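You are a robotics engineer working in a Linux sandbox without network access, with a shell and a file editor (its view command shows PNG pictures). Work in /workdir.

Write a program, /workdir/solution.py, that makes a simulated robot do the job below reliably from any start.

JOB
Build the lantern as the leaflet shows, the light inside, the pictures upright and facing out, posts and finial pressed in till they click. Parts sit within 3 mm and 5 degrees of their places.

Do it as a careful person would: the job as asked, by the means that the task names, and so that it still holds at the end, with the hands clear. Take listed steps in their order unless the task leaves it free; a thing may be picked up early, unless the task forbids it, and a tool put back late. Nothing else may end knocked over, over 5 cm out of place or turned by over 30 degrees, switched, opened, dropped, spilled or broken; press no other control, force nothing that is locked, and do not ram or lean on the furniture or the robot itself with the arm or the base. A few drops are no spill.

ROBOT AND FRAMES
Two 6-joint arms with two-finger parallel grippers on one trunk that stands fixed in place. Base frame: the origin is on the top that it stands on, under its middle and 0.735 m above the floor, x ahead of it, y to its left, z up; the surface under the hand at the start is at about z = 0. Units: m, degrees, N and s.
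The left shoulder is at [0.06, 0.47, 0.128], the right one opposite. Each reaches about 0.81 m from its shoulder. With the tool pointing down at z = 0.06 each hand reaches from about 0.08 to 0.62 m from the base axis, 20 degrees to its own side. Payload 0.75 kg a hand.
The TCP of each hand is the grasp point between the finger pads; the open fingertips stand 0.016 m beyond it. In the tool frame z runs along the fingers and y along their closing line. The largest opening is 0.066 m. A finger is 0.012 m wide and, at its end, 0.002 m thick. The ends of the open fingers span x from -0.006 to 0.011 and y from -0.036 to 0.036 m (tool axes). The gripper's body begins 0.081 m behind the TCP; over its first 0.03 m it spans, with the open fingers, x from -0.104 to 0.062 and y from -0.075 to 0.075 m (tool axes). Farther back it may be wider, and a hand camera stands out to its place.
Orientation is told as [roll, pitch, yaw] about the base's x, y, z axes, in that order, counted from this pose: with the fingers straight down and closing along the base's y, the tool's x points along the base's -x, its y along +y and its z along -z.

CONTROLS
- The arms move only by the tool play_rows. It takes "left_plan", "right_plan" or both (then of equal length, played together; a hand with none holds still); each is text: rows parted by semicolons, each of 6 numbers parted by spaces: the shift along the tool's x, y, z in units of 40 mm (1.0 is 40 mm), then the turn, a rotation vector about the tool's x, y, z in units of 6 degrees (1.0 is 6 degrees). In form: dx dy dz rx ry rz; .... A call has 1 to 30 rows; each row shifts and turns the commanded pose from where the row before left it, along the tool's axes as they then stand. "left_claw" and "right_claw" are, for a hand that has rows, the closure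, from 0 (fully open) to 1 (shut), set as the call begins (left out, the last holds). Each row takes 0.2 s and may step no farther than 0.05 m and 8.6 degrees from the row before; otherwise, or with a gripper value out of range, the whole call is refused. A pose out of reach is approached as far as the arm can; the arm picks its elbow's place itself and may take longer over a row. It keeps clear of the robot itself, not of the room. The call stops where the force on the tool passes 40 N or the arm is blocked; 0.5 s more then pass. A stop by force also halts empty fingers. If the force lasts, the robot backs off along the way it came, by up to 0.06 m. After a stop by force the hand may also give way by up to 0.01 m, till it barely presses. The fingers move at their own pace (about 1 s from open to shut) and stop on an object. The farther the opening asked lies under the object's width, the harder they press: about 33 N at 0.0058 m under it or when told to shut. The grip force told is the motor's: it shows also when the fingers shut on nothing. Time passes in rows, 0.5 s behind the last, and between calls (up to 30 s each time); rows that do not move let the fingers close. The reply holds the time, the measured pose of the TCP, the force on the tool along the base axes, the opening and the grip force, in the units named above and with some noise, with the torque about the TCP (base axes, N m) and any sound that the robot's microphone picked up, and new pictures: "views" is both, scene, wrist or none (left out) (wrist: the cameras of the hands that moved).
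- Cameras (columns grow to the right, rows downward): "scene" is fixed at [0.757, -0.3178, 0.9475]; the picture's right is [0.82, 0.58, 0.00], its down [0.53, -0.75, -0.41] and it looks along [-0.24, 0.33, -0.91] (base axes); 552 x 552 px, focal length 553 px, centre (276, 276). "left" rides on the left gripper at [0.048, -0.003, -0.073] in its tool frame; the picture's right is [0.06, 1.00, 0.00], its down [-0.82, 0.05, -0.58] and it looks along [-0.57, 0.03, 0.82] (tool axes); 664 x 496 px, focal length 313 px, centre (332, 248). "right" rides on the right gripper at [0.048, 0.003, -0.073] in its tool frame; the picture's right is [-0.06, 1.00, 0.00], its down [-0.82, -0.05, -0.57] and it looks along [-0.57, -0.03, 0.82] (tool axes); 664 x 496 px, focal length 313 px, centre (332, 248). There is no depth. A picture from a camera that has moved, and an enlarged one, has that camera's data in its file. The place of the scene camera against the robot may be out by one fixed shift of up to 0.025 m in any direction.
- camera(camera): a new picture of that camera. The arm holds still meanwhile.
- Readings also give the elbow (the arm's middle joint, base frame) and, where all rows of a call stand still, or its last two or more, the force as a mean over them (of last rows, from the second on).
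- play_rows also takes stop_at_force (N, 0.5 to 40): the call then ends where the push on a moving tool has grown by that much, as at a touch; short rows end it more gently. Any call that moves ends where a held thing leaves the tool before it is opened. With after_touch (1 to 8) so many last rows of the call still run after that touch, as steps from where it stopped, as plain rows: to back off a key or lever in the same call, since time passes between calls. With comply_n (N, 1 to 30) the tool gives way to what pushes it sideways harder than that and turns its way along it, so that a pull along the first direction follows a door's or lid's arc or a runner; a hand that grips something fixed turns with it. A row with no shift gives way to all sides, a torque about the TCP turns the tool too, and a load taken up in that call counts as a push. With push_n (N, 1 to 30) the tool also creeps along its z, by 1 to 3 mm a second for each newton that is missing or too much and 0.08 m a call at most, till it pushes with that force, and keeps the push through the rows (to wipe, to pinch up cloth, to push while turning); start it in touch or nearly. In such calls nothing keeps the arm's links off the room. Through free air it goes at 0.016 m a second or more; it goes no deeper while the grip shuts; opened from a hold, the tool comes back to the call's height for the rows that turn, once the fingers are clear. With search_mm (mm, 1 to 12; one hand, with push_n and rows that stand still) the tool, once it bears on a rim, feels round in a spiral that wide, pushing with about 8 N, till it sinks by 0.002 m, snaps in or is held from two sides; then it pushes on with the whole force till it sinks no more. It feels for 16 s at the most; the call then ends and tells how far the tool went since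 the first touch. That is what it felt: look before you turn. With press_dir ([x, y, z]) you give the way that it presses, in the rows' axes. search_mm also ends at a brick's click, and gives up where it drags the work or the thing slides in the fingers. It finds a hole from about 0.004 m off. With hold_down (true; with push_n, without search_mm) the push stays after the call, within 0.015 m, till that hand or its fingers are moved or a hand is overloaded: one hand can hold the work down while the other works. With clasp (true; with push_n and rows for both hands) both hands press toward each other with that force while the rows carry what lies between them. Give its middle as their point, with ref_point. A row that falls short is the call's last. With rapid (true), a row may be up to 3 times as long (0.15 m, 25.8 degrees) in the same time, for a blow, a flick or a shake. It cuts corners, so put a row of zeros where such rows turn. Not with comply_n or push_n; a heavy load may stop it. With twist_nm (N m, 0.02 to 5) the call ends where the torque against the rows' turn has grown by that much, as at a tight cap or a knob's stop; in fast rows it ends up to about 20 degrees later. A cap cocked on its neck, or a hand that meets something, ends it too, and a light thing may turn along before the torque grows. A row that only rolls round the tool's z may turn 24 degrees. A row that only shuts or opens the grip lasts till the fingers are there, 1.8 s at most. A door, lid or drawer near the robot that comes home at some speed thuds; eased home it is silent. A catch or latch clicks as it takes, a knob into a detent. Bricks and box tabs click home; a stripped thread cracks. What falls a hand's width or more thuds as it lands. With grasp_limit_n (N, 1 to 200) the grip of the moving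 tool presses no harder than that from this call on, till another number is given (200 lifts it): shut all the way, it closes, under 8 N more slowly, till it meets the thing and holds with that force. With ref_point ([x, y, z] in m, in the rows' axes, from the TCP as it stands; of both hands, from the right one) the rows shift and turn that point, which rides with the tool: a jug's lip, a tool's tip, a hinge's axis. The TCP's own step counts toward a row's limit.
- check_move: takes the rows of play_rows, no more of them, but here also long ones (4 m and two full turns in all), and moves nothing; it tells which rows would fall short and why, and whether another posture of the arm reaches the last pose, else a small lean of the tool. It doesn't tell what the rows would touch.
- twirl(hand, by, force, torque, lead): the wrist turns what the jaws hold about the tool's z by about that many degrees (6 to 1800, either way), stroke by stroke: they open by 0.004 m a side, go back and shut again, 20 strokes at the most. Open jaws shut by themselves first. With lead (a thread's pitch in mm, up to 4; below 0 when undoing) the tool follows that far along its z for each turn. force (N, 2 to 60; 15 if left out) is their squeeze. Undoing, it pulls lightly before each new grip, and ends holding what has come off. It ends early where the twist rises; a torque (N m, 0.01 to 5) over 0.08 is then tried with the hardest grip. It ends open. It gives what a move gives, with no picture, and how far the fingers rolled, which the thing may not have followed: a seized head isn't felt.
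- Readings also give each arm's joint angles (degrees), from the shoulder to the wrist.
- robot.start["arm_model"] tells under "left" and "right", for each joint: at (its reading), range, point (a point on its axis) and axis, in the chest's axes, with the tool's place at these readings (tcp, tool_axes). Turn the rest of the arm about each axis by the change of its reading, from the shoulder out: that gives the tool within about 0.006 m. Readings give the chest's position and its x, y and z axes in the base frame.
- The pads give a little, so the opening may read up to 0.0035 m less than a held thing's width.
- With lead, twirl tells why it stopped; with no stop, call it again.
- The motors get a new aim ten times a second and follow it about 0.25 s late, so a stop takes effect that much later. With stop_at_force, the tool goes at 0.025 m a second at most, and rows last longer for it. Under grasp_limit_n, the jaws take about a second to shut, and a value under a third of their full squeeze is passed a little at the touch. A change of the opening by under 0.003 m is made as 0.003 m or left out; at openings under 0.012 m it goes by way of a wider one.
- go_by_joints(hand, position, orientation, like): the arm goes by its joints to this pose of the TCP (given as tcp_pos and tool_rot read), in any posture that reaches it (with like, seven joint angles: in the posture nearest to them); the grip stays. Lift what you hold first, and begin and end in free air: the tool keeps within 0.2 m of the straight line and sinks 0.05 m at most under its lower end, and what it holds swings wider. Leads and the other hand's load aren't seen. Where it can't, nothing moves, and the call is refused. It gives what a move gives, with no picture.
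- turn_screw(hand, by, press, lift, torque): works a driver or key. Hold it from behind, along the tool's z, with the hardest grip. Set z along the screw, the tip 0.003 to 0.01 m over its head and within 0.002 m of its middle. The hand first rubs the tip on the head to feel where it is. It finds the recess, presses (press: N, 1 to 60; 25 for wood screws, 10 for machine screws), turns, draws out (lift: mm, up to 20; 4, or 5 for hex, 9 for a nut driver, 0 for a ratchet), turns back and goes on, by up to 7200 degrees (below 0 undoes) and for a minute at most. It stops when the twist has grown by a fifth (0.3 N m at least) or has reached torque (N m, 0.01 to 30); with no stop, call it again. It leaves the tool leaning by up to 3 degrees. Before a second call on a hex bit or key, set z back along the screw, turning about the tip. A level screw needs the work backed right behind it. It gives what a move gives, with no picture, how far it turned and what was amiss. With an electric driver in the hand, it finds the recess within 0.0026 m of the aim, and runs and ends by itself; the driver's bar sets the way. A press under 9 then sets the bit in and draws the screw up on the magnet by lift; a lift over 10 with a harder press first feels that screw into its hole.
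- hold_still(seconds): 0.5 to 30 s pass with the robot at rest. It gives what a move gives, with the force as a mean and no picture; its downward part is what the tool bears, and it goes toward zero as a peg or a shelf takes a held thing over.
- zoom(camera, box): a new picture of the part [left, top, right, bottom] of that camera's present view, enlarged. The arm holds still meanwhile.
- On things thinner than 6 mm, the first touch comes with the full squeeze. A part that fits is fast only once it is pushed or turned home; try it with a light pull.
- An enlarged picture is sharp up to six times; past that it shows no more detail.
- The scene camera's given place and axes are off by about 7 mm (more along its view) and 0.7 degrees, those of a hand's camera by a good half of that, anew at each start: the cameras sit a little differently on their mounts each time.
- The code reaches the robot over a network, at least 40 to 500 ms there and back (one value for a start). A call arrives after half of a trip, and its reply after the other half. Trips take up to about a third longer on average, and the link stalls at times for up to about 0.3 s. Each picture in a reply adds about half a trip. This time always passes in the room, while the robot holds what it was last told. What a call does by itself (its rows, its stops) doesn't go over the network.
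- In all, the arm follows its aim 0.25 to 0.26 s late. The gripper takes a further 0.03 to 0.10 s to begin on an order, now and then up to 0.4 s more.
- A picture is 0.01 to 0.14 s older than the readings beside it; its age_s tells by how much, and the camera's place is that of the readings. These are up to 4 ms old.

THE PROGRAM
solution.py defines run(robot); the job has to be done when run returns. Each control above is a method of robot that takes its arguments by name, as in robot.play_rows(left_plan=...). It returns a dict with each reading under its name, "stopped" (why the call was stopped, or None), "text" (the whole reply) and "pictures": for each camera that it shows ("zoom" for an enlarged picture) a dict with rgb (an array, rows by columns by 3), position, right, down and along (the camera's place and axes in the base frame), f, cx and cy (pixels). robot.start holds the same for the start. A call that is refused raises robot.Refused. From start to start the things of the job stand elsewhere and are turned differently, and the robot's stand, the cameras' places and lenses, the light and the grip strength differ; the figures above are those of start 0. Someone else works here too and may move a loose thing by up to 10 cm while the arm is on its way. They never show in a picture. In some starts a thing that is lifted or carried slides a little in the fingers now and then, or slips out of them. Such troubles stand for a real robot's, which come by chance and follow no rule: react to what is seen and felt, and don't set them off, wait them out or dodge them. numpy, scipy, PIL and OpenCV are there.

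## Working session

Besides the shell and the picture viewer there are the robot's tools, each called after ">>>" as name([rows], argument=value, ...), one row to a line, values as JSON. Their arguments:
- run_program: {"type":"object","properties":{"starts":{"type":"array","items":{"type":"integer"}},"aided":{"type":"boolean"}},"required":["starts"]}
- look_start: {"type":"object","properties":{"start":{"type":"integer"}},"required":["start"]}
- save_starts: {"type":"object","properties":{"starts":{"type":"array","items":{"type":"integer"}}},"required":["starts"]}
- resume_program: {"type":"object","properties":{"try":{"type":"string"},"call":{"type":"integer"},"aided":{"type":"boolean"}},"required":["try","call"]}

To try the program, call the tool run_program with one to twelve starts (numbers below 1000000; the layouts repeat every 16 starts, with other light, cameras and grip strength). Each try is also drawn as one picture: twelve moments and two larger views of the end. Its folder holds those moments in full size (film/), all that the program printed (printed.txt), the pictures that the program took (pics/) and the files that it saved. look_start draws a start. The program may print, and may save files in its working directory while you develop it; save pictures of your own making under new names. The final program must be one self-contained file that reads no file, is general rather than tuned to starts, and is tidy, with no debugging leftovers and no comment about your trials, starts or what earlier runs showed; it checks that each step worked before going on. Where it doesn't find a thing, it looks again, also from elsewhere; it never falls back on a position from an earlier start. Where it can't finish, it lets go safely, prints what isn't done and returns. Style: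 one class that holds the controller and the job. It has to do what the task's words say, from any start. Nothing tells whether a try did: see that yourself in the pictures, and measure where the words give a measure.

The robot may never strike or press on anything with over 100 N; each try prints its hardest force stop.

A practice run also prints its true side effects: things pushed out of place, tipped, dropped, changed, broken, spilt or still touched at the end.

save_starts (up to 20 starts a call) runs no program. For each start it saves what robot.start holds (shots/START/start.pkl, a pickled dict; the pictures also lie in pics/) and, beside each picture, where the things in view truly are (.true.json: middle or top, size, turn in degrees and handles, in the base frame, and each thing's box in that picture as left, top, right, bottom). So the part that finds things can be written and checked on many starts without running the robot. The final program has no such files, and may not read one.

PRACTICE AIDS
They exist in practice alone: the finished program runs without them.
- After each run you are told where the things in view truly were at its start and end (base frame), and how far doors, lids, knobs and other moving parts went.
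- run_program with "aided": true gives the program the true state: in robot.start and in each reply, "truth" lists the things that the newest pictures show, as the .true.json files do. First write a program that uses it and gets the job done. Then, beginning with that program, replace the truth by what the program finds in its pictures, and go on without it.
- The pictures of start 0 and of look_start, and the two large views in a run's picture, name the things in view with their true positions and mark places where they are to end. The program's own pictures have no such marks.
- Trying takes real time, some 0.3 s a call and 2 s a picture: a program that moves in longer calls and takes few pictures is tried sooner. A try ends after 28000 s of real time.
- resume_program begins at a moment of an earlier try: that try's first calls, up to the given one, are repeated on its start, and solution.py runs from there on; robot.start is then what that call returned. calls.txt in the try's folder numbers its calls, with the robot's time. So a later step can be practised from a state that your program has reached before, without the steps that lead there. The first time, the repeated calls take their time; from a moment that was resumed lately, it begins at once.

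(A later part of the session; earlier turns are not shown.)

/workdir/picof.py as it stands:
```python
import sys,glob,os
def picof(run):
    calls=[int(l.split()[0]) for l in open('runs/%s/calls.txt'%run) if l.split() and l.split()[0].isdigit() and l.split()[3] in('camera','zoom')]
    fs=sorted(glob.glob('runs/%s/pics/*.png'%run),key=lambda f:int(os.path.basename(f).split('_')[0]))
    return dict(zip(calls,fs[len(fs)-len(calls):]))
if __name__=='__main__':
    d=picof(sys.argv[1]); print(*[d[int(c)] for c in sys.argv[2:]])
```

>>> run_program(starts=[59,60,61,62,63,64,65,66,67,68,69,71])

```text
start 59: the program ran to its end; ended at 1161 s after 653 calls; force stops 0; side effects: none; picture: runs/030_start59/film.png
truly, at the start (base frame, m): light puck middle [0.606, 0.1, 0.028], turned -15.0 degrees; picture panel middle [0.557, 0.108, 0.051], turned 90.0 degrees; picture panel middle [0.557, 0.21, 0.051], turned 90.0 degrees; picture panel middle [0.472, 0.108, 0.051], turned 90.0 degrees; picture panel middle [0.472, 0.21, 0.051], turned 90.0 degrees; lantern roof middle [0.388, -0.181, 0.03], turned -72.0 degrees; corner post middle [0.555, -0.145, 0.061], turned 90.0 degrees; corner post middle [0.555, -0.215, 0.061], turned 90.0 degrees; corner post middle [0.477, -0.145, 0.061], turned 90.0 degrees; corner post middle [0.477, -0.215, 0.061], turned 90.0 degrees; finial middle [0.393, 0.262, 0.02], turned -65.0 degrees; leaflet middle [0.165, -0.039, 0.133], turned 93.0 degrees; lantern base middle [0.47, -0.02, 0.02], turned 90.0 degrees; lantern kit board middle [0.47, -0.02, 0.013], turned 90.0 degrees
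truly, at the end (base frame, m): picture panel middle [0.506, -0.016, 0.069], turned 91.0 degrees; lantern roof middle [0.468, -0.016, 0.128], turned -180.0 degrees; corner post middle [0.506, -0.054, 0.068], turned 91.0 degrees; corner post middle [0.43, -0.055, 0.068], turned 90.0 degrees; corner post middle [0.506, 0.022, 0.068], turned 90.0 degrees; corner post middle [0.43, 0.021, 0.068], turned 90.0 degrees; finial middle [0.468, -0.016, 0.156], turned 125.0 degrees
Setback: no grip brings the puck to its place.
Setback: the fingers missed the puck.
The lantern is built.
real 2215 s, cpu 169 s

start 60: the program ran to its end; ended at 1109 s after 694 calls; force stops 0; side effects: none; picture: runs/030_start60/film.png
truly, at the start (base frame, m): light puck middle [0.376, 0.109, 0.028], turned -75.0 degrees; picture panel middle [0.557, 0.058, 0.051], turned 90.0 degrees; picture panel middle [0.557, 0.16, 0.051], turned 90.0 degrees; picture panel middle [0.472, 0.058, 0.051], turned 90.0 degrees; picture panel middle [0.472, 0.16, 0.051], turned 90.0 degrees; lantern roof middle [0.479, -0.364, 0.03], turned -70.0 degrees; corner post middle [0.555, -0.195, 0.061], turned 90.0 degrees; corner post middle [0.555, -0.265, 0.061], turned 90.0 degrees; corner post middle [0.477, -0.195, 0.061], turned 90.0 degrees; corner post middle [0.477, -0.265, 0.061], turned 90.0 degrees; finial middle [0.609, 0.111, 0.02], turned -106.0 degrees; leaflet middle [0.187, -0.064, 0.133], turned 93.0 degrees; lantern base middle [0.47, -0.07, 0.02], turned 90.0 degrees; lantern kit board middle [0.47, -0.07, 0.013], turned 90.0 degrees
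truly, at the end (base frame, m): picture panel middle [0.467, -0.037, 0.069], turned -179.0 degrees; picture panel middle [0.506, -0.075, 0.069], turned 91.0 degrees; picture panel middle [0.469, -0.114, 0.069], turned 1.0 degrees; lantern roof middle [0.467, -0.076, 0.128], turned 91.0 degrees; corner post middle [0.506, -0.113, 0.068], turned 91.0 degrees; corner post middle [0.43, -0.114, 0.068], turned 91.0 degrees; corner post middle [0.505, -0.037, 0.068], turned 91.0 degrees; corner post middle [0.429, -0.038, 0.068], turned -89.0 degrees; finial middle [0.467, -0.076, 0.156], turned -170.0 degrees
Setback: the roof caught on the rim.
The lantern is built.
real 2213 s, cpu 180 s

start 61: the program ran to its end; ended at 956 s after 661 calls; force stops 0; side effects: none; picture: runs/030_start61/film.png
truly, at the start (base frame, m): light puck middle [0.582, -0.079, 0.028], turned -105.0 degrees; picture panel middle [0.557, 0.058, 0.051], turned 90.0 degrees; picture panel middle [0.557, 0.16, 0.051], turned 90.0 degrees; picture panel middle [0.472, 0.058, 0.051], turned 90.0 degrees; picture panel middle [0.472, 0.16, 0.051], turned 90.0 degrees; lantern roof middle [0.374, -0.223, 0.03], turned 10.0 degrees; corner post middle [0.555, -0.195, 0.061], turned 90.0 degrees; corner post middle [0.555, -0.265, 0.061], turned 90.0 degrees; corner post middle [0.477, -0.195, 0.061], turned 90.0 degrees; corner post middle [0.477, -0.265, 0.061], turned 90.0 degrees; finial middle [0.526, 0.107, 0.02], turned -78.0 degrees; leaflet middle [0.18, -0.089, 0.133], turned 91.0 degrees; lantern base middle [0.47, -0.07, 0.02], turned 90.0 degrees; lantern kit board middle [0.47, -0.07, 0.013], turned 90.0 degrees
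truly, at the end (base frame, m): picture panel middle [0.468, -0.037, 0.069], turned -180.0 degrees; picture panel middle [0.468, -0.112, 0.069], turned 0.0 degrees; picture panel middle [0.506, -0.075, 0.069], turned 90.0 degrees; lantern roof middle [0.468, -0.075, 0.128], turned 90.0 degrees; corner post middle [0.506, -0.112, 0.068], turned 90.0 degrees; corner post middle [0.43, -0.113, 0.068], turned 90.0 degrees; corner post middle [0.506, -0.036, 0.068], turned 90.0 degrees; corner post middle [0.43, -0.037, 0.068], turned -90.0 degrees; finial middle [0.468, -0.075, 0.156], turned 98.0 degrees
Setback: the puck is not where it was.
Setback: no grip brings the finial to its place.
The lantern is built.
real 1985 s, cpu 184 s

start 62: the program ran to its end; ended at 943 s after 647 calls; force stops 0; side effects: none; picture: runs/030_start62/film.png
truly, at the start (base frame, m): light puck middle [0.399, 0.12, 0.028], turned -9.0 degrees; picture panel middle [0.557, 0.058, 0.051], turned 90.0 degrees; picture panel middle [0.557, 0.16, 0.051], turned 90.0 degrees; picture panel middle [0.472, 0.058, 0.051], turned 90.0 degrees; picture panel middle [0.472, 0.16, 0.051], turned 90.0 degrees; lantern roof middle [0.362, -0.251, 0.03], turned 1.0 degrees; corner post middle [0.555, -0.195, 0.061], turned 90.0 degrees; corner post middle [0.555, -0.265, 0.061], turned 90.0 degrees; corner post middle [0.477, -0.195, 0.061], turned 90.0 degrees; corner post middle [0.477, -0.265, 0.061], turned 90.0 degrees; finial middle [0.505, 0.242, 0.011], turned 94.0 degrees; leaflet middle [0.187, -0.071, 0.133], turned 87.0 degrees; lantern base middle [0.47, -0.07, 0.02], turned 90.0 degrees; lantern kit board middle [0.47, -0.07, 0.013], turned 90.0 degrees
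truly, at the end (base frame, m): picture panel middle [0.471, -0.108, 0.069], turned 2.0 degrees; picture panel middle [0.432, -0.071, 0.069], turned -88.0 degrees; picture panel middle [0.508, -0.069, 0.069], turned 92.0 degrees; lantern roof middle [0.469, -0.07, 0.128], turned -178.0 degrees; corner post middle [0.431, -0.033, 0.068], turned -178.0 degrees; corner post middle [0.433, -0.109, 0.068], turned 92.0 degrees; corner post middle [0.507, -0.031, 0.068], turned 2.0 degrees; corner post middle [0.509, -0.107, 0.068], turned -178.0 degrees; finial middle [0.469, -0.07, 0.156], turned 147.0 degrees
The lantern is built.
real 2021 s, cpu 152 s

start 63: the program ran to its end; ended at 904 s after 679 calls; force stops 0; side effects: none; picture: runs/030_start63/film.png
truly, at the start (base frame, m): light puck middle [0.631, -0.028, 0.024], turned -178.0 degrees; picture panel middle [0.557, 0.058, 0.051], turned 90.0 degrees; picture panel middle [0.557, 0.16, 0.051], turned 90.0 degrees; picture panel middle [0.472, 0.058, 0.051], turned 90.0 degrees; picture panel middle [0.472, 0.16, 0.051], turned 90.0 degrees; lantern roof middle [0.522, -0.352, 0.03], turned -16.0 degrees; corner post middle [0.555, -0.195, 0.061], turned 90.0 degrees; corner post middle [0.555, -0.265, 0.061], turned 90.0 degrees; corner post middle [0.477, -0.195, 0.061], turned 90.0 degrees; corner post middle [0.477, -0.265, 0.061], turned 90.0 degrees; finial middle [0.561, 0.225, 0.02], turned -155.0 degrees; leaflet middle [0.178, -0.08, 0.133], turned 95.0 degrees; lantern base middle [0.47, -0.07, 0.02], turned 90.0 degrees; lantern kit board middle [0.47, -0.07, 0.013], turned 90.0 degrees
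truly, at the end (base frame, m): picture panel middle [0.5, -0.08, 0.069], turned 89.0 degrees; lantern roof middle [0.462, -0.08, 0.128], turned 89.0 degrees; corner post middle [0.5, -0.118, 0.068], turned 92.0 degrees; corner post middle [0.424, -0.117, 0.068], turned 89.0 degrees; corner post middle [0.501, -0.042, 0.068], turned 89.0 degrees; corner post middle [0.425, -0.041, 0.068], turned -91.0 degrees; finial middle [0.462, -0.08, 0.156], turned 94.0 degrees
Setback: no grip brings the finial to its place.
The lantern is built.
real 2020 s, cpu 169 s

start 64: the program ran to its end; ended at 886 s after 650 calls; force stops 0; side effects: none; picture: runs/030_start64/film.png
truly, at the start (base frame, m): light puck middle [0.58, -0.067, 0.028], turned 23.0 degrees; picture panel middle [0.557, 0.058, 0.051], turned 90.0 degrees; picture panel middle [0.557, 0.16, 0.051], turned 90.0 degrees; picture panel middle [0.472, 0.058, 0.051], turned 90.0 degrees; picture panel middle [0.472, 0.16, 0.051], turned 90.0 degrees; lantern roof middle [0.389, -0.36, 0.03], turned -33.0 degrees; corner post middle [0.555, -0.195, 0.061], turned 90.0 degrees; corner post middle [0.555, -0.265, 0.061], turned 90.0 degrees; corner post middle [0.477, -0.195, 0.061], turned 90.0 degrees; corner post middle [0.477, -0.265, 0.061], turned 90.0 degrees; finial middle [0.479, 0.244, 0.012], turned 75.0 degrees; leaflet middle [0.2, -0.1, 0.133], turned 90.0 degrees; lantern base middle [0.47, -0.07, 0.02], turned 90.0 degrees; lantern kit board middle [0.47, -0.07, 0.013], turned 90.0 degrees
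truly, at the end (base frame, m): picture panel middle [0.503, -0.071, 0.069], turned 94.0 degrees; picture panel middle [0.462, -0.035, 0.069], turned -176.0 degrees; lantern roof middle [0.465, -0.073, 0.128], turned 94.0 degrees; corner post middle [0.425, -0.038, 0.068], turned -176.0 degrees; corner post middle [0.43, -0.113, 0.068], turned 94.0 degrees; corner post middle [0.501, -0.032, 0.068], turned 94.0 degrees; corner post middle [0.506, -0.108, 0.068], turned -176.0 degrees; finial middle [0.465, -0.073, 0.156], turned 170.0 degrees; leaflet middle [0.2, -0.1, 0.133], turned 90.0 degrees
The lantern is built.
real 1890 s, cpu 148 s

start 65: the program ran to its end; ended at 981 s after 680 calls; force stops 0; side effects: none; picture: runs/030_start65/film.png
truly, at the start (base frame, m): light puck middle [0.647, 0.041, 0.017], turned 152.0 degrees; picture panel middle [0.557, 0.008, 0.051], turned 90.0 degrees; picture panel middle [0.557, 0.11, 0.051], turned 90.0 degrees; picture panel middle [0.472, 0.008, 0.051], turned 90.0 degrees; picture panel middle [0.472, 0.11, 0.051], turned 90.0 degrees; lantern roof middle [0.38, -0.315, 0.03], turned 90.0 degrees; corner post middle [0.555, -0.245, 0.061], turned 90.0 degrees; corner post middle [0.555, -0.315, 0.061], turned 90.0 degrees; corner post middle [0.477, -0.245, 0.061], turned 90.0 degrees; corner post middle [0.477, -0.315, 0.061], turned 90.0 degrees; finial middle [0.431, -0.218, 0.02], turned -33.0 degrees; leaflet middle [0.186, -0.109, 0.133], turned 91.0 degrees; lantern base middle [0.47, -0.12, 0.02], turned 90.0 degrees; lantern kit board middle [0.47, -0.12, 0.013], turned 90.0 degrees
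truly, at the end (base frame, m): picture panel middle [0.464, -0.153, 0.069], turned 1.0 degrees; picture panel middle [0.463, -0.077, 0.069], turned -179.0 degrees; picture panel middle [0.501, -0.114, 0.069], turned 91.0 degrees; lantern roof middle [0.463, -0.115, 0.128], turned -89.0 degrees; corner post middle [0.502, -0.152, 0.068], turned 91.0 degrees; corner post middle [0.426, -0.154, 0.068], turned 91.0 degrees; corner post middle [0.5, -0.076, 0.068], turned 90.0 degrees; corner post middle [0.424, -0.078, 0.068], turned 1.0 degrees; finial middle [0.463, -0.115, 0.156], turned -78.0 degrees; leaflet middle [0.186, -0.109, 0.133], turned 91.0 degrees; lantern base middle [0.463, -0.115, 0.02], turned 91.0 degrees
The lantern is built.
real 2040 s, cpu 188 s

start 66: the program ran to its end; ended at 1026 s after 609 calls; force stops 0; side effects: none; picture: runs/030_start66/film.png
truly, at the start (base frame, m): light puck middle [0.638, -0.032, 0.023], turned -43.0 degrees; picture panel middle [0.557, 0.058, 0.051], turned 90.0 degrees; picture panel middle [0.557, 0.16, 0.051], turned 90.0 degrees; picture panel middle [0.472, 0.058, 0.051], turned 90.0 degrees; picture panel middle [0.472, 0.16, 0.051], turned 90.0 degrees; lantern roof middle [0.38, -0.265, 0.03], turned 90.0 degrees; corner post middle [0.555, -0.195, 0.061], turned 90.0 degrees; corner post middle [0.555, -0.265, 0.061], turned 90.0 degrees; corner post middle [0.477, -0.195, 0.061], turned 90.0 degrees; corner post middle [0.477, -0.265, 0.061], turned 90.0 degrees; finial middle [0.337, 0.089, 0.02], turned -74.0 degrees; leaflet middle [0.166, -0.08, 0.133], turned 92.0 degrees; lantern base middle [0.47, -0.07, 0.02], turned 90.0 degrees; lantern kit board middle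 [0.47, -0.07, 0.013], turned 90.0 degrees
truly, at the end (base frame, m): picture panel middle [0.504, -0.07, 0.069], turned 91.0 degrees; lantern roof middle [0.467, -0.072, 0.128], turned -89.0 degrees; corner post middle [0.505, -0.109, 0.068], turned 91.0 degrees; corner post middle [0.429, -0.111, 0.068], turned 91.0 degrees; corner post middle [0.503, -0.033, 0.068], turned 91.0 degrees; corner post middle [0.427, -0.035, 0.068], turned -89.0 degrees; finial middle [0.467, -0.072, 0.156], turned 163.0 degrees
The lantern is built.
real 2023 s, cpu 139 s

start 67: the program ran to its end; ended at 1113 s after 611 calls; force stops 0; side effects: none; picture: runs/030_start67/film.png
truly, at the start (base frame, m): light puck middle [0.592, -0.068, 0.028], turned 162.0 degrees; picture panel middle [0.557, 0.058, 0.051], turned 90.0 degrees; picture panel middle [0.557, 0.16, 0.051], turned 90.0 degrees; picture panel middle [0.472, 0.058, 0.051], turned 90.0 degrees; picture panel middle [0.472, 0.16, 0.051], turned 90.0 degrees; lantern roof middle [0.498, -0.361, 0.03], turned -155.0 degrees; corner post middle [0.555, -0.195, 0.061], turned 90.0 degrees; corner post middle [0.555, -0.265, 0.061], turned 90.0 degrees; corner post middle [0.477, -0.195, 0.061], turned 90.0 degrees; corner post middle [0.477, -0.265, 0.061], turned 90.0 degrees; finial middle [0.393, 0.225, 0.02], turned 132.0 degrees; leaflet middle [0.174, -0.084, 0.133], turned 88.0 degrees; lantern base middle [0.47, -0.07, 0.02], turned 90.0 degrees; lantern kit board middle [0.47, -0.07, 0.013], turned 90.0 degrees
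truly, at the end (base frame, m): picture panel middle [0.465, -0.109, 0.069], turned 1.0 degrees; picture panel middle [0.502, -0.07, 0.069], turned 92.0 degrees; lantern roof middle [0.464, -0.071, 0.128], turned -88.0 degrees; corner post middle [0.425, -0.034, 0.068], turned -178.0 degrees; corner post middle [0.428, -0.11, 0.068], turned 92.0 degrees; corner post middle [0.501, -0.032, 0.068], turned 92.0 degrees; corner post middle [0.504, -0.108, 0.068], turned 92.0 degrees; finial middle [0.464, -0.071, 0.156], turned 111.0 degrees
The lantern is built.
real 2154 s, cpu 147 s

start 68: the program ran to its end; ended at 1021 s after 654 calls; force stops 0; side effects: none; picture: runs/030_start68/film.png
truly, at the start (base frame, m): light puck middle [0.595, 0.002, 0.028], turned -98.0 degrees; picture panel middle [0.557, 0.108, 0.051], turned 90.0 degrees; picture panel middle [0.557, 0.21, 0.051], turned 90.0 degrees; picture panel middle [0.472, 0.108, 0.051], turned 90.0 degrees; picture panel middle [0.472, 0.21, 0.051], turned 90.0 degrees; lantern roof middle [0.452, -0.312, 0.03], turned -33.0 degrees; corner post middle [0.555, -0.145, 0.061], turned 90.0 degrees; corner post middle [0.555, -0.215, 0.061], turned 90.0 degrees; corner post middle [0.477, -0.145, 0.061], turned 90.0 degrees; corner post middle [0.477, -0.215, 0.061], turned 90.0 degrees; finial middle [0.39, -0.06, 0.02], turned -25.0 degrees; leaflet middle [0.194, -0.047, 0.133], turned 86.0 degrees; lantern base middle [0.47, -0.02, 0.02], turned 90.0 degrees; lantern kit board middle [0.47, -0.02, 0.013], turned 90.0 degrees
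truly, at the end (base frame, m): picture panel middle [0.468, 0.017, 0.069], turned 180.0 degrees; picture panel middle [0.506, -0.021, 0.069], turned 90.0 degrees; picture panel middle [0.467, -0.059, 0.069], turned 0.0 degrees; lantern roof middle [0.467, -0.021, 0.128], turned 90.0 degrees; corner post middle [0.505, -0.059, 0.068], turned 90.0 degrees; corner post middle [0.429, -0.059, 0.068], turned 89.0 degrees; corner post middle [0.506, 0.017, 0.068], turned 90.0 degrees; corner post middle [0.43, 0.017, 0.068], turned 90.0 degrees; finial middle [0.467, -0.021, 0.156], turned -134.0 degrees
The lantern is built.
real 2093 s, cpu 188 s

start 69: the program ran to its end; ended at 898 s after 615 calls; force stops 0; side effects: none; picture: runs/030_start69/film.png
truly, at the start (base frame, m): light puck middle [0.333, -0.216, 0.028], turned -173.0 degrees; picture panel middle [0.557, 0.008, 0.051], turned 90.0 degrees; picture panel middle [0.557, 0.11, 0.051], turned 90.0 degrees; picture panel middle [0.472, 0.008, 0.051], turned 90.0 degrees; picture panel middle [0.472, 0.11, 0.051], turned 90.0 degrees; lantern roof middle [0.38, -0.315, 0.03], turned 90.0 degrees; corner post middle [0.555, -0.245, 0.061], turned 90.0 degrees; corner post middle [0.555, -0.315, 0.061], turned 90.0 degrees; corner post middle [0.477, -0.245, 0.061], turned 90.0 degrees; corner post middle [0.477, -0.315, 0.061], turned 90.0 degrees; finial middle [0.322, 0.038, 0.02], turned 127.0 degrees
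truly, at the end (base frame, m): picture panel middle [0.506, -0.119, 0.069], turned 91.0 degrees; picture panel middle [0.467, -0.081, 0.069], turned -179.0 degrees; picture panel middle [0.469, -0.157, 0.069], turned 1.0 degrees; lantern roof middle [0.468, -0.119, 0.128], turned -89.0 degrees; corner post middle [0.43, -0.158, 0.068], turned 91.0 degrees; corner post middle [0.429, -0.082, 0.068], turned -179.0 degrees; corner post middle [0.505, -0.081, 0.068], turned 1.0 degrees; corner post middle [0.506, -0.157, 0.068], turned -89.0 degrees; finial middle [0.468, -0.119, 0.156], turned 103.0 degrees; lantern base middle [0.468, -0.12, 0.02], turned 91.0 degrees; lantern kit board middle [0.47, -0.12, 0.013], turned 90.0 degrees; leaflet middle [0.174, -0.099, 0.133], turned 89.0 degrees
The lantern is built.
real 1914 s, cpu 169 s

start 71: the program ran to its end; ended at 848 s after 597 calls; force stops 0; side effects: none; picture: runs/030_start71/film.png
truly, at the start (base frame, m): light puck middle [0.638, -0.24, 0.023], turned -171.0 degrees; picture panel middle [0.557, 0.058, 0.051], turned 90.0 degrees; picture panel middle [0.557, 0.16, 0.051], turned 90.0 degrees; picture panel middle [0.472, 0.058, 0.051], turned 90.0 degrees; picture panel middle [0.472, 0.16, 0.051], turned 90.0 degrees; lantern roof middle [0.376, -0.231, 0.03], turned 75.0 degrees; corner post middle [0.555, -0.195, 0.061], turned 90.0 degrees; corner post middle [0.555, -0.265, 0.061], turned 90.0 degrees; corner post middle [0.477, -0.195, 0.061], turned 90.0 degrees; corner post middle [0.477, -0.265, 0.061], turned 90.0 degrees; finial middle [0.462, 0.254, 0.009], turned 36.0 degrees; leaflet middle [0.185, -0.066, 0.133], turned 86.0 degrees; lantern base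 middle [0.47, -0.07, 0.02], turned 90.0 degrees; lantern kit board middle [0.47, -0.07, 0.013], turned 90.0 degrees
truly, at the end (base frame, m): picture panel middle [0.502, -0.074, 0.069], turned 91.0 degrees; picture panel middle [0.464, -0.113, 0.069], turned 1.0 degrees; picture panel middle [0.463, -0.037, 0.069], turned -179.0 degrees; lantern roof middle [0.463, -0.075, 0.128], turned -180.0 degrees; corner post middle [0.425, -0.037, 0.068], turned -180.0 degrees; corner post middle [0.426, -0.113, 0.068], turned 91.0 degrees; corner post middle [0.501, -0.036, 0.068], turned 1.0 degrees; corner post middle [0.502, -0.112, 0.068], turned -178.0 degrees; finial middle [0.463, -0.075, 0.156], turned -142.0 degrees
The lantern is built.
real 1794 s, cpu 140 s
```

```bash
cd /workdir; cat show.sh; cat ev.sh; grep -v "drive\|measure\|moved" runs/030_start59/log.txt | head -70 | cut -c1-170
```

```text
show () 
{ 
    grep -v "drive\|^\[[0-9]* t[0-9]*\]      \(left\|right\|scene\|base\) moved" runs/$1/log.txt | awk -v a=$2 -v b=$3 '{n=substr($1,2)+0} n>=a && n<=b' | cut -c1-${4:-185}
}
#!/bin/bash
# ev.sh RUN : key events
grep -E "INSTALL|MISS|IN \(|SEATED|heard|Setback|CALL|PRINT" /workdir/runs/$1/log.txt | grep -v "None {'stops so far" | sed 's/ | z .*//; s/=========== //' | cut -c1-${2:-150}
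[10 t14] FACE [0.0 128.5 0.0 | z 0.03 0.00 1.00 y 0.00 1.00 -0.00]
[11 t14] FACE [85.0 128.5 0.1 | z 0.03 0.00 1.00 y 0.00 1.00 -0.00]
[12 t14] FACE [0.0 230.9 0.0 | z 0.04 0.00 1.00 y 0.00 1.00 -0.00]
[13 t14] FACE [85.0 230.9 0.1 | z 0.03 0.00 1.00 y 0.00 1.00 -0.00]
[15 t14] > spot roof [ns,ns]
[16 t14] recognise #1 roof 1 [ 0.4  -0.2   0.03] 0.93 [396.4 -196.3 11.1 | z -0.01 -0.00 1.00 y -0.32 0.95 -0.00]
[16 t14] > spot puck [ns,ns]
[17 t14] recognise #2 puck 1 [ 0.62 -0.04  0.03] 0.43 [615.3 -34.2 30.2 | z 0.95 0.00 -0.31 y 0.02 1.00 0.08]
[18 t14] recognise #3 puck 1 [0.61 0.09 0.03] 0.94 [611.7 87.2 11.0 | z 0.01 -0.01 1.00 y 0.00 1.00 0.01]
[18 t14] > spot finial [ns,ns]
[19 t14] recognise #4 finial 1 [0.4  0.25 0.03] 1.00 [390.1 243.8 20.1 | z 0.90 0.44 -0.01 y -0.44 0.90 -0.00]
[19 t14] > travel left [447.4 135.3 211.0 | z -0.00 -0.64 -0.77 y 1.00 -0.00 0.00]
[21 t33] > travel right [447.4 -204.7 211.0 | z -0.00 0.64 -0.77 y -1.00 0.00 0.00]
[24 t38] glance base 1.00/155
[25 t38] glance puck 0.00/0
[26 t38] glance roof 0.00/0
[27 t38] glance finial 0.00/0
[27 t38] > study puck
[27 t38] > watch left [604.9 100.4  31. ]
[27 t38] > travel left [577.6 235.0 158.4 | z 0.16 -0.60 -0.78 y 0.97 0.26 0.00]
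[32 t46] recognise #8 puck 2 [0.6  0.1  0.03] 0.92 [604.7 100.8 11.1 | z 0.02 -0.04 1.00 y 0.00 1.00 0.04]
[32 t46] > study roof
[32 t46] > watch right [ 389.3 -183.    21.1]
[32 t46] > travel right [389.7 -265.9 113.5 | z 0.00 0.62 -0.78 y -1.00 0.00 0.00]
[37 t56] recognise #10 roof 2 [ 0.39 -0.18  0.02] 0.94 [389.5 -183.0 11.1 | z -0.00 -0.00 1.00 y -0.32 0.95 0.00]
[37 t56] > study finial
[37 t56] > watch left [392.  261.5  20. ]
[37 t56] > travel left [400.6 355.2 92.1 | z -0.00 -0.75 -0.67 y 1.00 -0.00 0.00]
[42 t66] recognise #12 finial 2 [0.39 0.26 0.02] 0.97 [382.8 257.2 20.1 | z 0.90 0.43 -0.00 y -0.43 0.90 -0.00]
[42 t66] CHECKPOINT puck 42
[42 t66] =========== INSTALL puck [-0.0 -0.0 -10.0 | z 0.00 0.00 1.00 y 0.00 1.00 0.00]
[42 t66]   plan puck None
[42 t66] PRINT Setback: no grip brings the puck to its place.
[42 t66] > recover
[42 t66] > travel left [360.0 470.1 258.0 | z 0.00 0.00 -1.00 y 0.00 1.00 0.00]
[43 t80] > travel right [360.0 -469.9 258.0 | z 0.00 0.00 -1.00 y 0.00 1.00 0.00]
[45 t86] glance base 1.00/154
[46 t86] glance roof 0.90/177
[47 t86] glance finial 0.98/34
[47 t86] > spot puck <generator object LanternBuilder.search_views at 0x7f2e5f878040>
[50 t86] recognise #13 puck 1 [ 0.61 -0.02  0.03] 0.36 [617.8 -25.7 36.1 | z -1.00 0.09 -0.01 y -0.09 -1.00 -0.00]
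[51 t86] recognise #14 puck 1 [0.61 0.1  0.03] 0.94 [604.7 100.6 11.0 | z 0.01 -0.01 1.00 y 0.00 1.00 0.01]
[51 t86] > study puck
[51 t86] > watch left [604.9 100.4  31. ]
[51 t86] > travel left [577.7 235.0 158.4 | z 0.16 -0.60 -0.78 y 0.97 0.26 0.00]
[56 t100] recognise #16 puck 2 [0.6  0.1  0.03] 0.94 [604.7 100.8 11.1 | z 0.02 -0.04 1.00 y 0.00 1.00 0.04]
[56 t100] CHECKPOINT puck 56
[56 t100] =========== INSTALL puck [-0.0 -0.0 -10.0 | z 0.00 0.00 1.00 y 0.00 1.00 0.00]
[56 t100]   plan puck left 12.9 relay
[56 t100] > take left puck [-1.9 2.6 31.1 | z 0.42 -0.19 -0.89 y -0.00 0.98 -0.21]
[56 t100] > reach_for left puck [-1.9 2.6 31.1 | z 0.42 -0.19 -0.89 y -0.00 0.98 -0.21]
[56 t100] > travel left [603.6 102.2 82.3 | z 0.40 -0.16 -0.90 y -0.00 0.99 -0.17] left_claw=0.09091
[59 t120] > glide left [604.2 102.3 55.5 | z 0.38 -0.16 -0.91 y -0.01 0.98 -0.18]
[62 t124] > glide left [604.4 102.2 41.4 | z 0.37 -0.16 -0.92 y -0.01 0.99 -0.17]
[65 t130]   claw left 0.0 -> 30.0 32.4
[66 t132]   claw left 60.0 -> 60.0 0.2
[66 t132] > glide left [593.6 108.9 84.5 | z 0.37 -0.17 -0.91 y -0.00 0.98 -0.18]
[67 t134] PRINT Setback: the fingers missed the puck.
[67 t134] > recover
[67 t134] > travel left [360.0 470.1 258.0 | z 0.00 0.00 -1.00 y 0.00 1.00 0.00]
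[69 t143] > travel right [360.0 -469.9 258.0 | z 0.00 0.00 -1.00 y 0.00 1.00 0.00]
[71 t145] glance base 1.00/153
[72 t145] glance roof 0.93/180
[73 t145] glance finial 0.97/33
[73 t145] > spot puck <generator object LanternBuilder.search_views at 0x7f2e5f8a0040>
[76 t145] recognise #19 puck 1 [0.61 0.09 0.03] 0.97 [605.9 92.8 11.0 | z 0.01 -0.01 1.00 y 0.00 1.00 0.01]
[76 t145] > study puck
[76 t145] > watch left [606.1  92.6  31. ]
[76 t145] > travel left [578.8 227.2 158.4 | z 0.16 -0.60 -0.78 y 0.97 0.26 0.00]
[81 t157] recognise #21 puck 2 [0.61 0.09 0.03] 0.91 [605.7 93.1 11.0 | z 0.02 -0.04 1.00 y 0.00 1.00 0.04]
```

View /workdir/runs/030_start59/film.png

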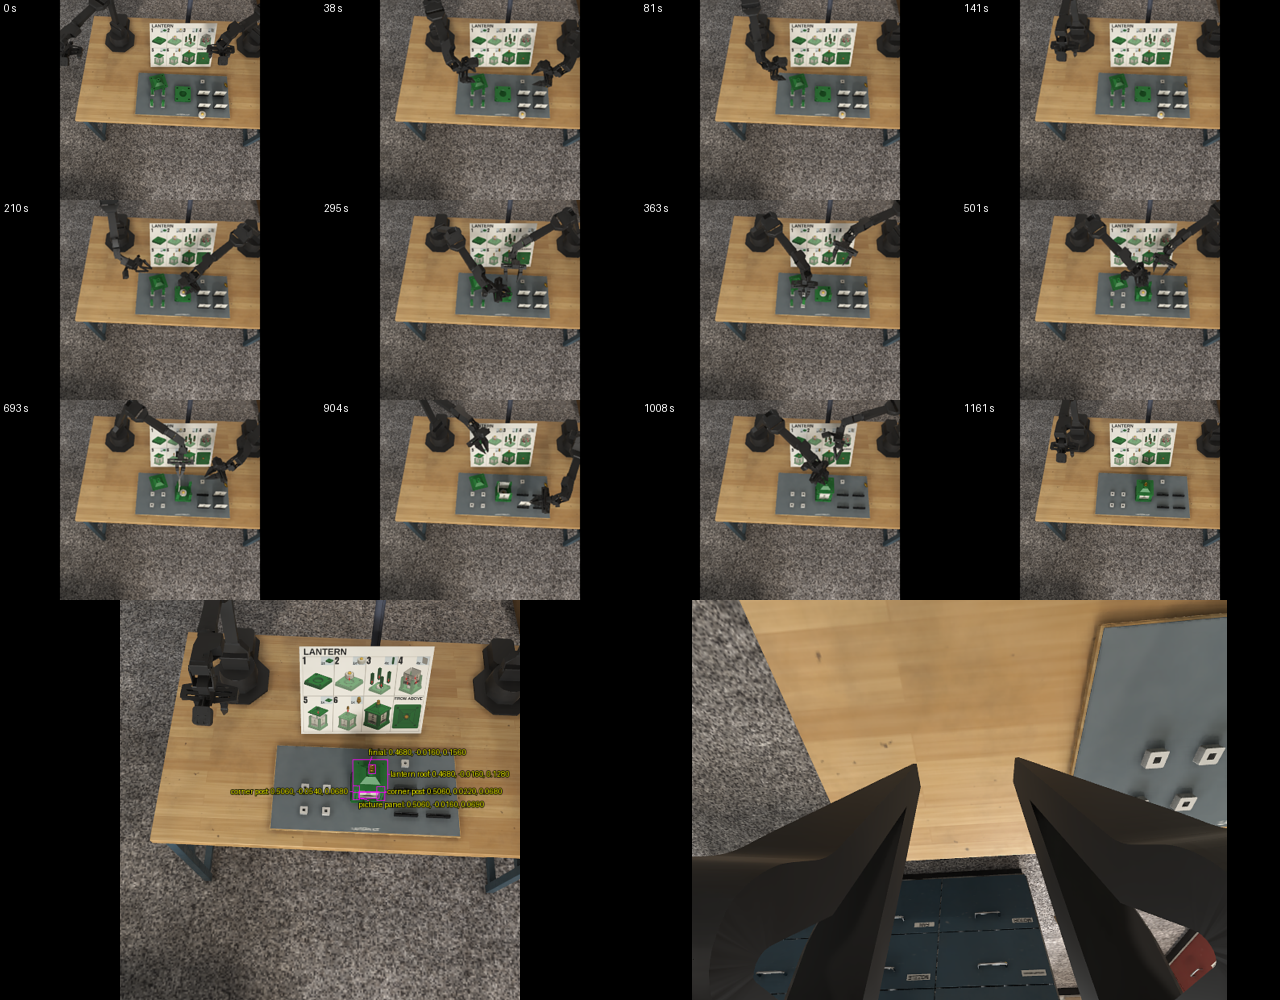

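```bash
cd /workdir && . ./show.sh; show 030_start59 56 66; echo ...; show 030_start59 81 135 | cut -c1-170; python3 picof.py 030_start59 60 61 63 64
```

```text
[56 t100] recognise #16 puck 2 [0.6  0.1  0.03] 0.94 [604.7 100.8 11.1 | z 0.02 -0.04 1.00 y 0.00 1.00 0.04]
[56 t100] CHECKPOINT puck 56
[56 t100] =========== INSTALL puck [-0.0 -0.0 -10.0 | z 0.00 0.00 1.00 y 0.00 1.00 0.00]
[56 t100]   plan puck left 12.9 relay
[56 t100] > take left puck [-1.9 2.6 31.1 | z 0.42 -0.19 -0.89 y -0.00 0.98 -0.21]
[56 t100] > reach_for left puck [-1.9 2.6 31.1 | z 0.42 -0.19 -0.89 y -0.00 0.98 -0.21]
[56 t100] > travel left [603.6 102.2 82.3 | z 0.40 -0.16 -0.90 y -0.00 0.99 -0.17] left_claw=0.09091
[59 t120] measure #17 left:0.95/109 scene:0.93/193 lantern 0.97/31
[59 t120]      puck moved (-0.2 -0.1 -0.9 | -0.3 1.5 0.1) sd (0.2 0.3 0.4 | 0.7 0.7 0.0) sup 0.88/118 [604.5 100.7 10.2 | z 0.05 -0.03 1.00 y 0.00 1.00 0.03]
[59 t120] > glide left [604.2 102.3 55.5 | z 0.38 -0.16 -0.91 y -0.01 0.98 -0.18]
[62 t124] measure #18 left:1.00/11 scene:0.92/162 lantern 1.00/31
[62 t124]      puck moved (-0.0 0.0 -0.0 | 0.3 0.4 -0.0) sd (0.3 0.4 0.7 | 0.7 0.7 0.0) sup 0.83/62 [604.5 100.7 10.2 | z 0.06 -0.04 1.00 y 0.00 1.00 0.04]
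[62 t124] > glide left [604.4 102.2 41.4 | z 0.37 -0.16 -0.92 y -0.01 0.99 -0.17]
[65 t130]   claw left 0.0 -> 30.0 32.4
[66 t132]   claw left 60.0 -> 60.0 0.2
[66 t132] > glide left [593.6 108.9 84.5 | z 0.37 -0.17 -0.91 y -0.00 0.98 -0.18]
...
[81 t157] recognise #21 puck 2 [0.61 0.09 0.03] 0.91 [605.7 93.1 11.0 | z 0.02 -0.04 1.00 y 0.00 1.00 0.04]
[81 t157] CHECKPOINT puck 81
[81 t157] =========== INSTALL puck [-0.0 -0.0 -10.0 | z 0.00 0.00 1.00 y 0.00 1.00 0.00]
[81 t157]   plan puck left 8.2 
[81 t157] > take left puck [-2.9 0.8 31.1 | z 0.48 -0.13 -0.87 y 0.26 0.97 -0.00]
[81 t157] > reach_for left puck [-2.9 0.8 31.1 | z 0.48 -0.13 -0.87 y 0.26 0.97 -0.00]
[81 t157] > travel left [603.6 92.7 82.2 | z 0.46 -0.10 -0.88 y 0.26 0.97 0.03] left_claw=0.09091
[84 t176] measure #22 left:0.76/34 scene:0.94/186 lantern 1.00/33
[84 t176]      puck moved (-0.2 0.1 -0.1 | -0.4 0.8 0.0) sd (0.2 0.4 0.5 | 0.7 0.9 0.0) sup 0.83/95 [605.6 93.1 10.8 | z 0.04 -0.03 1.00 y 0.00 1.00 0.03]
[84 t176] > glide left [603.8 93.0 56.1 | z 0.45 -0.10 -0.89 y 0.26 0.97 0.02]
[87 t180] measure #23 left:1.00/4 scene:0.94/169 lantern 1.00/33
[87 t180]      puck moved (0.0 -0.0 0.1 | -0.1 -0.0 0.0) sd (0.3 0.4 0.7 | 0.6 0.8 0.0) sup 0.92/62 [605.6 93.1 10.9 | z 0.04 -0.03 1.00 y 0.00 1.00 0.03]
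[87 t180] > glide left [603.8 93.0 42.1 | z 0.45 -0.11 -0.89 y 0.26 0.97 0.02]
[90 t186]   claw left 0.0 -> 42.6 32.7
[90 t186] > glide left [606.1 91.0 84.5 | z 0.45 -0.11 -0.88 y 0.26 0.97 0.01] step=0.008
[93 t189]    WIDE puck 1 0.80
[93 t189] measure #24 left:0.78/86 scene:0.97/181 lantern 0.97/33
[93 t189]      puck moved (-3.9 -0.3 -2.2 | 0.9 -1.0 -0.5) sd (0.2 0.2 0.3 | 0.4 0.5 0.3) sup 0.83/123 [607.2 89.0 49.3 | z 0.03 -0.00 1.00 y 0.01 1.00 0.00]
[93 t189]   plan puck left 0.3 
[93 t189] > carry left [-0.0 -0.0 -10.0 | z -0.00 0.00 1.00 y 0.61 0.79 0.00]
[93 t189] > watch right [470.4 -21.5  29. ] [[468.8 -19.9 87.8 | z 0.31 -0.38 -0.87 y 0.79 0.62 0.01],[468.8 -19.9 63.8 | z 0.31 -0.38 -0.87 y 0.79 0.62 0.01],[456.4 -4.9
[93 t189] > travel right [371.8 -248.4 143.1 | z 0.19 0.90 -0.41 y 0.21 0.37 0.91]
[96 t199] measure #25 right:0.92/513 lantern 0.98/55
[96 t199] > travel left [468.8 -19.9 87.8 | z 0.31 -0.38 -0.87 y 0.79 0.62 0.01]
[100 t204] measure #26 left:0.92/355 right:0.98/285 scene:0.96/283 lantern 0.98/451
[100 t204]      puck moved (-0.3 -0.2 -0.4 | 0.7 -0.6 -0.4) sd (0.1 0.1 0.1 | 0.3 0.5 0.2) sup 0.91/230 [469.9 -23.2 55.2 | z 0.01 0.02 1.00 y 0.60 0.80 -0.02]
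[100 t204]    carry (0.9 -1.7 36.2 | -1.3 -0.5 -0.0)
[100 t204] > enter left [[0.0 0.0 4.0 | z -0.00 0.00 1.00 y 0.61 0.79 0.00],[0.0 0.0 2.0 | z -0.00 0.00 1.00 y 0.61 0.79 0.00],[0.0 0.0 0.0 | z -0.00 0.00 1.00 y 0.61 0.7
[100 t204] > land left [468.5 -20.2 67.3 | z 0.32 -0.36 -0.88 y 0.79 0.62 0.03]
[104 t210] measure #27 left:0.91/356 right:0.98/330 scene:0.94/294 lantern 0.95/478
[104 t210]      puck moved (0.1 -0.0 0.3 | 0.4 -0.3 -0.2) sd (0.1 0.1 0.1 | 0.3 0.4 0.2) sup 0.91/230 [470.3 -19.6 28.5 | z 0.01 0.00 1.00 y 0.60 0.80 -0.01]
[104 t210]    MISS (-0.9 1.4 -4.6 | -0.5 0.4 -0.0)
[104 t210] > land left [468.5 -20.4 67.6 | z 0.32 -0.35 -0.88 y 0.79 0.62 0.04]
[108 t215] measure #28 left:0.91/350 right:0.99/323 scene:0.95/268 lantern 0.98/441
[108 t215]      puck moved (0.1 0.1 -0.1 | -0.1 0.5 0.1) sd (0.1 0.1 0.1 | 0.3 0.4 0.2) sup 0.91/230 [470.0 -21.0 31.8 | z 0.00 -0.01 1.00 y 0.60 0.80 0.00]
[108 t215]    MISS (-0.3 0.0 -1.2 | 0.1 0.4 -0.1)
[108 t215] > land left [468.4 -20.3 67.5 | z 0.32 -0.36 -0.88 y 0.79 0.62 0.04] [[468.4 -20.3 65.5 | z 0.32 -0.36 -0.88 y 0.79 0.62 0.04],[468.4 -20.3 63.5 | z 0.32 -0.36
[109 t222] > press left [2]
[114 t225] measure #29 left:0.89/327 right:0.96/335 scene:0.94/258 lantern 0.96/504
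[114 t225]      puck moved (0.1 0.1 0.2 | -0.7 0.3 0.4) sd (0.2 0.2 0.2 | 0.4 0.5 0.2) sup 0.83/146 [470.1 -20.1 20.2 | z -0.01 -0.02 1.00 y 0.60 0.80 0.02]
[114 t225]    IN (-0.1 0.2 1.2 | 1.1 0.3 0.1)
[114 t225] > let_go left base
[116 t230]   claw left 56.0 -> 56.4 0.0
[116 t230] > glide left [455.7 -6.0 90.9 | z 0.33 -0.36 -0.87 y 0.79 0.62 0.04]
[120 t233] measure #30 left:0.93/372 right:0.93/382 scene:0.96/310 lantern 0.94/732
[120 t233]      puck moved (0.6 -0.1 -0.4 | 0.5 -0.4 0.0) sd (0.2 0.2 0.1 | 0.5 0.5 0.0) sup 0.86/152 [470.6 -20.4 18.6 | z -0.01 -0.01 1.00 y 0.60 0.80 0.01]
[120 t233]    SEATED (0.5 0.3 -0.4 | 0.6 0.0 0.0)
[121 t233] glance base 0.94/194
[122 t233] glance roof 0.92/171
[123 t233] glance finial 0.99/34
[123 t233] > keep_in_reach
[123 t233]   plan finial left 2.9 
[124 t233] glance base 0.95/194
[125 t233] glance roof 0.92/171
[126 t233] glance finial 0.99/34
[126 t233] CHECKPOINT post 126
[126 t233] =========== INSTALL post [38.0 38.0 0.0 | z 0.00 0.00 1.00 y 0.00 1.00 0.00]
[126 t233]   plan post right 1.3 
[126 t233] > take right post [-0.0 -11.4 71.0 | z 0.00 0.77 -0.64 y 1.00 -0.00 0.00]
[126 t233] > reach_for right post [-0.0 -11.4 71.0 | z 0.00 0.77 -0.64 y 1.00 -0.00 0.00]
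[126 t233] > travel right [478.9 -188.3 118.7 | z -0.01 0.77 -0.64 y 1.00 0.01 -0.00] right_claw=0.5152
[129 t250] measure #31 right:0.93/378 scene:0.97/473 lantern 0.96/245
[129 t250]      post moved (0.1 0.0 0.3 | 0.0 -0.2 -0.1) sd (0.2 0.2 0.3 | 0.2 0.2 0.6) sup 0.94/87 [478.6 -146.2 22.3 | z -0.00 -0.00 1.00 y -0.01 1.00 0.00]
[129 t250] > glide right [478.5 -168.4 102.3 | z -0.00 0.77 -0.64 y 1.00 0.01 0.00]
[132 t254] measure #32 right:0.95/390 scene:0.96/428 lantern 0.96/258
[132 t254]      post moved (-0.0 0.0 -0.1 | 0.0 0.1 -0.0) sd (0.2 0.2 0.3 | 0.1 0.2 0.5) sup 0.99/86 [478.6 -146.2 22.2 | z -0.00 -0.00 1.00 y -0.01 1.00 0.00]
[132 t254] > glide right [478.5 -157.7 93.2 | z -0.00 0.77 -0.64 y 1.00 0.01 0.00]
[135 t261]   claw right 0.0 -> 15.0 33.2
[135 t261] > glide right [479.7 -157.5 128.1 | z 0.00 0.77 -0.64 y 1.00 0.01 0.01] step=0.008Traceback (most recent call last):
  File "/workdir/picof.py", line 7, in <module>
    d=picof(sys.argv[1]); print(*[d[int(c)] for c in sys.argv[2:]])
                                  ~^^^^^^^^
KeyError: 60
```

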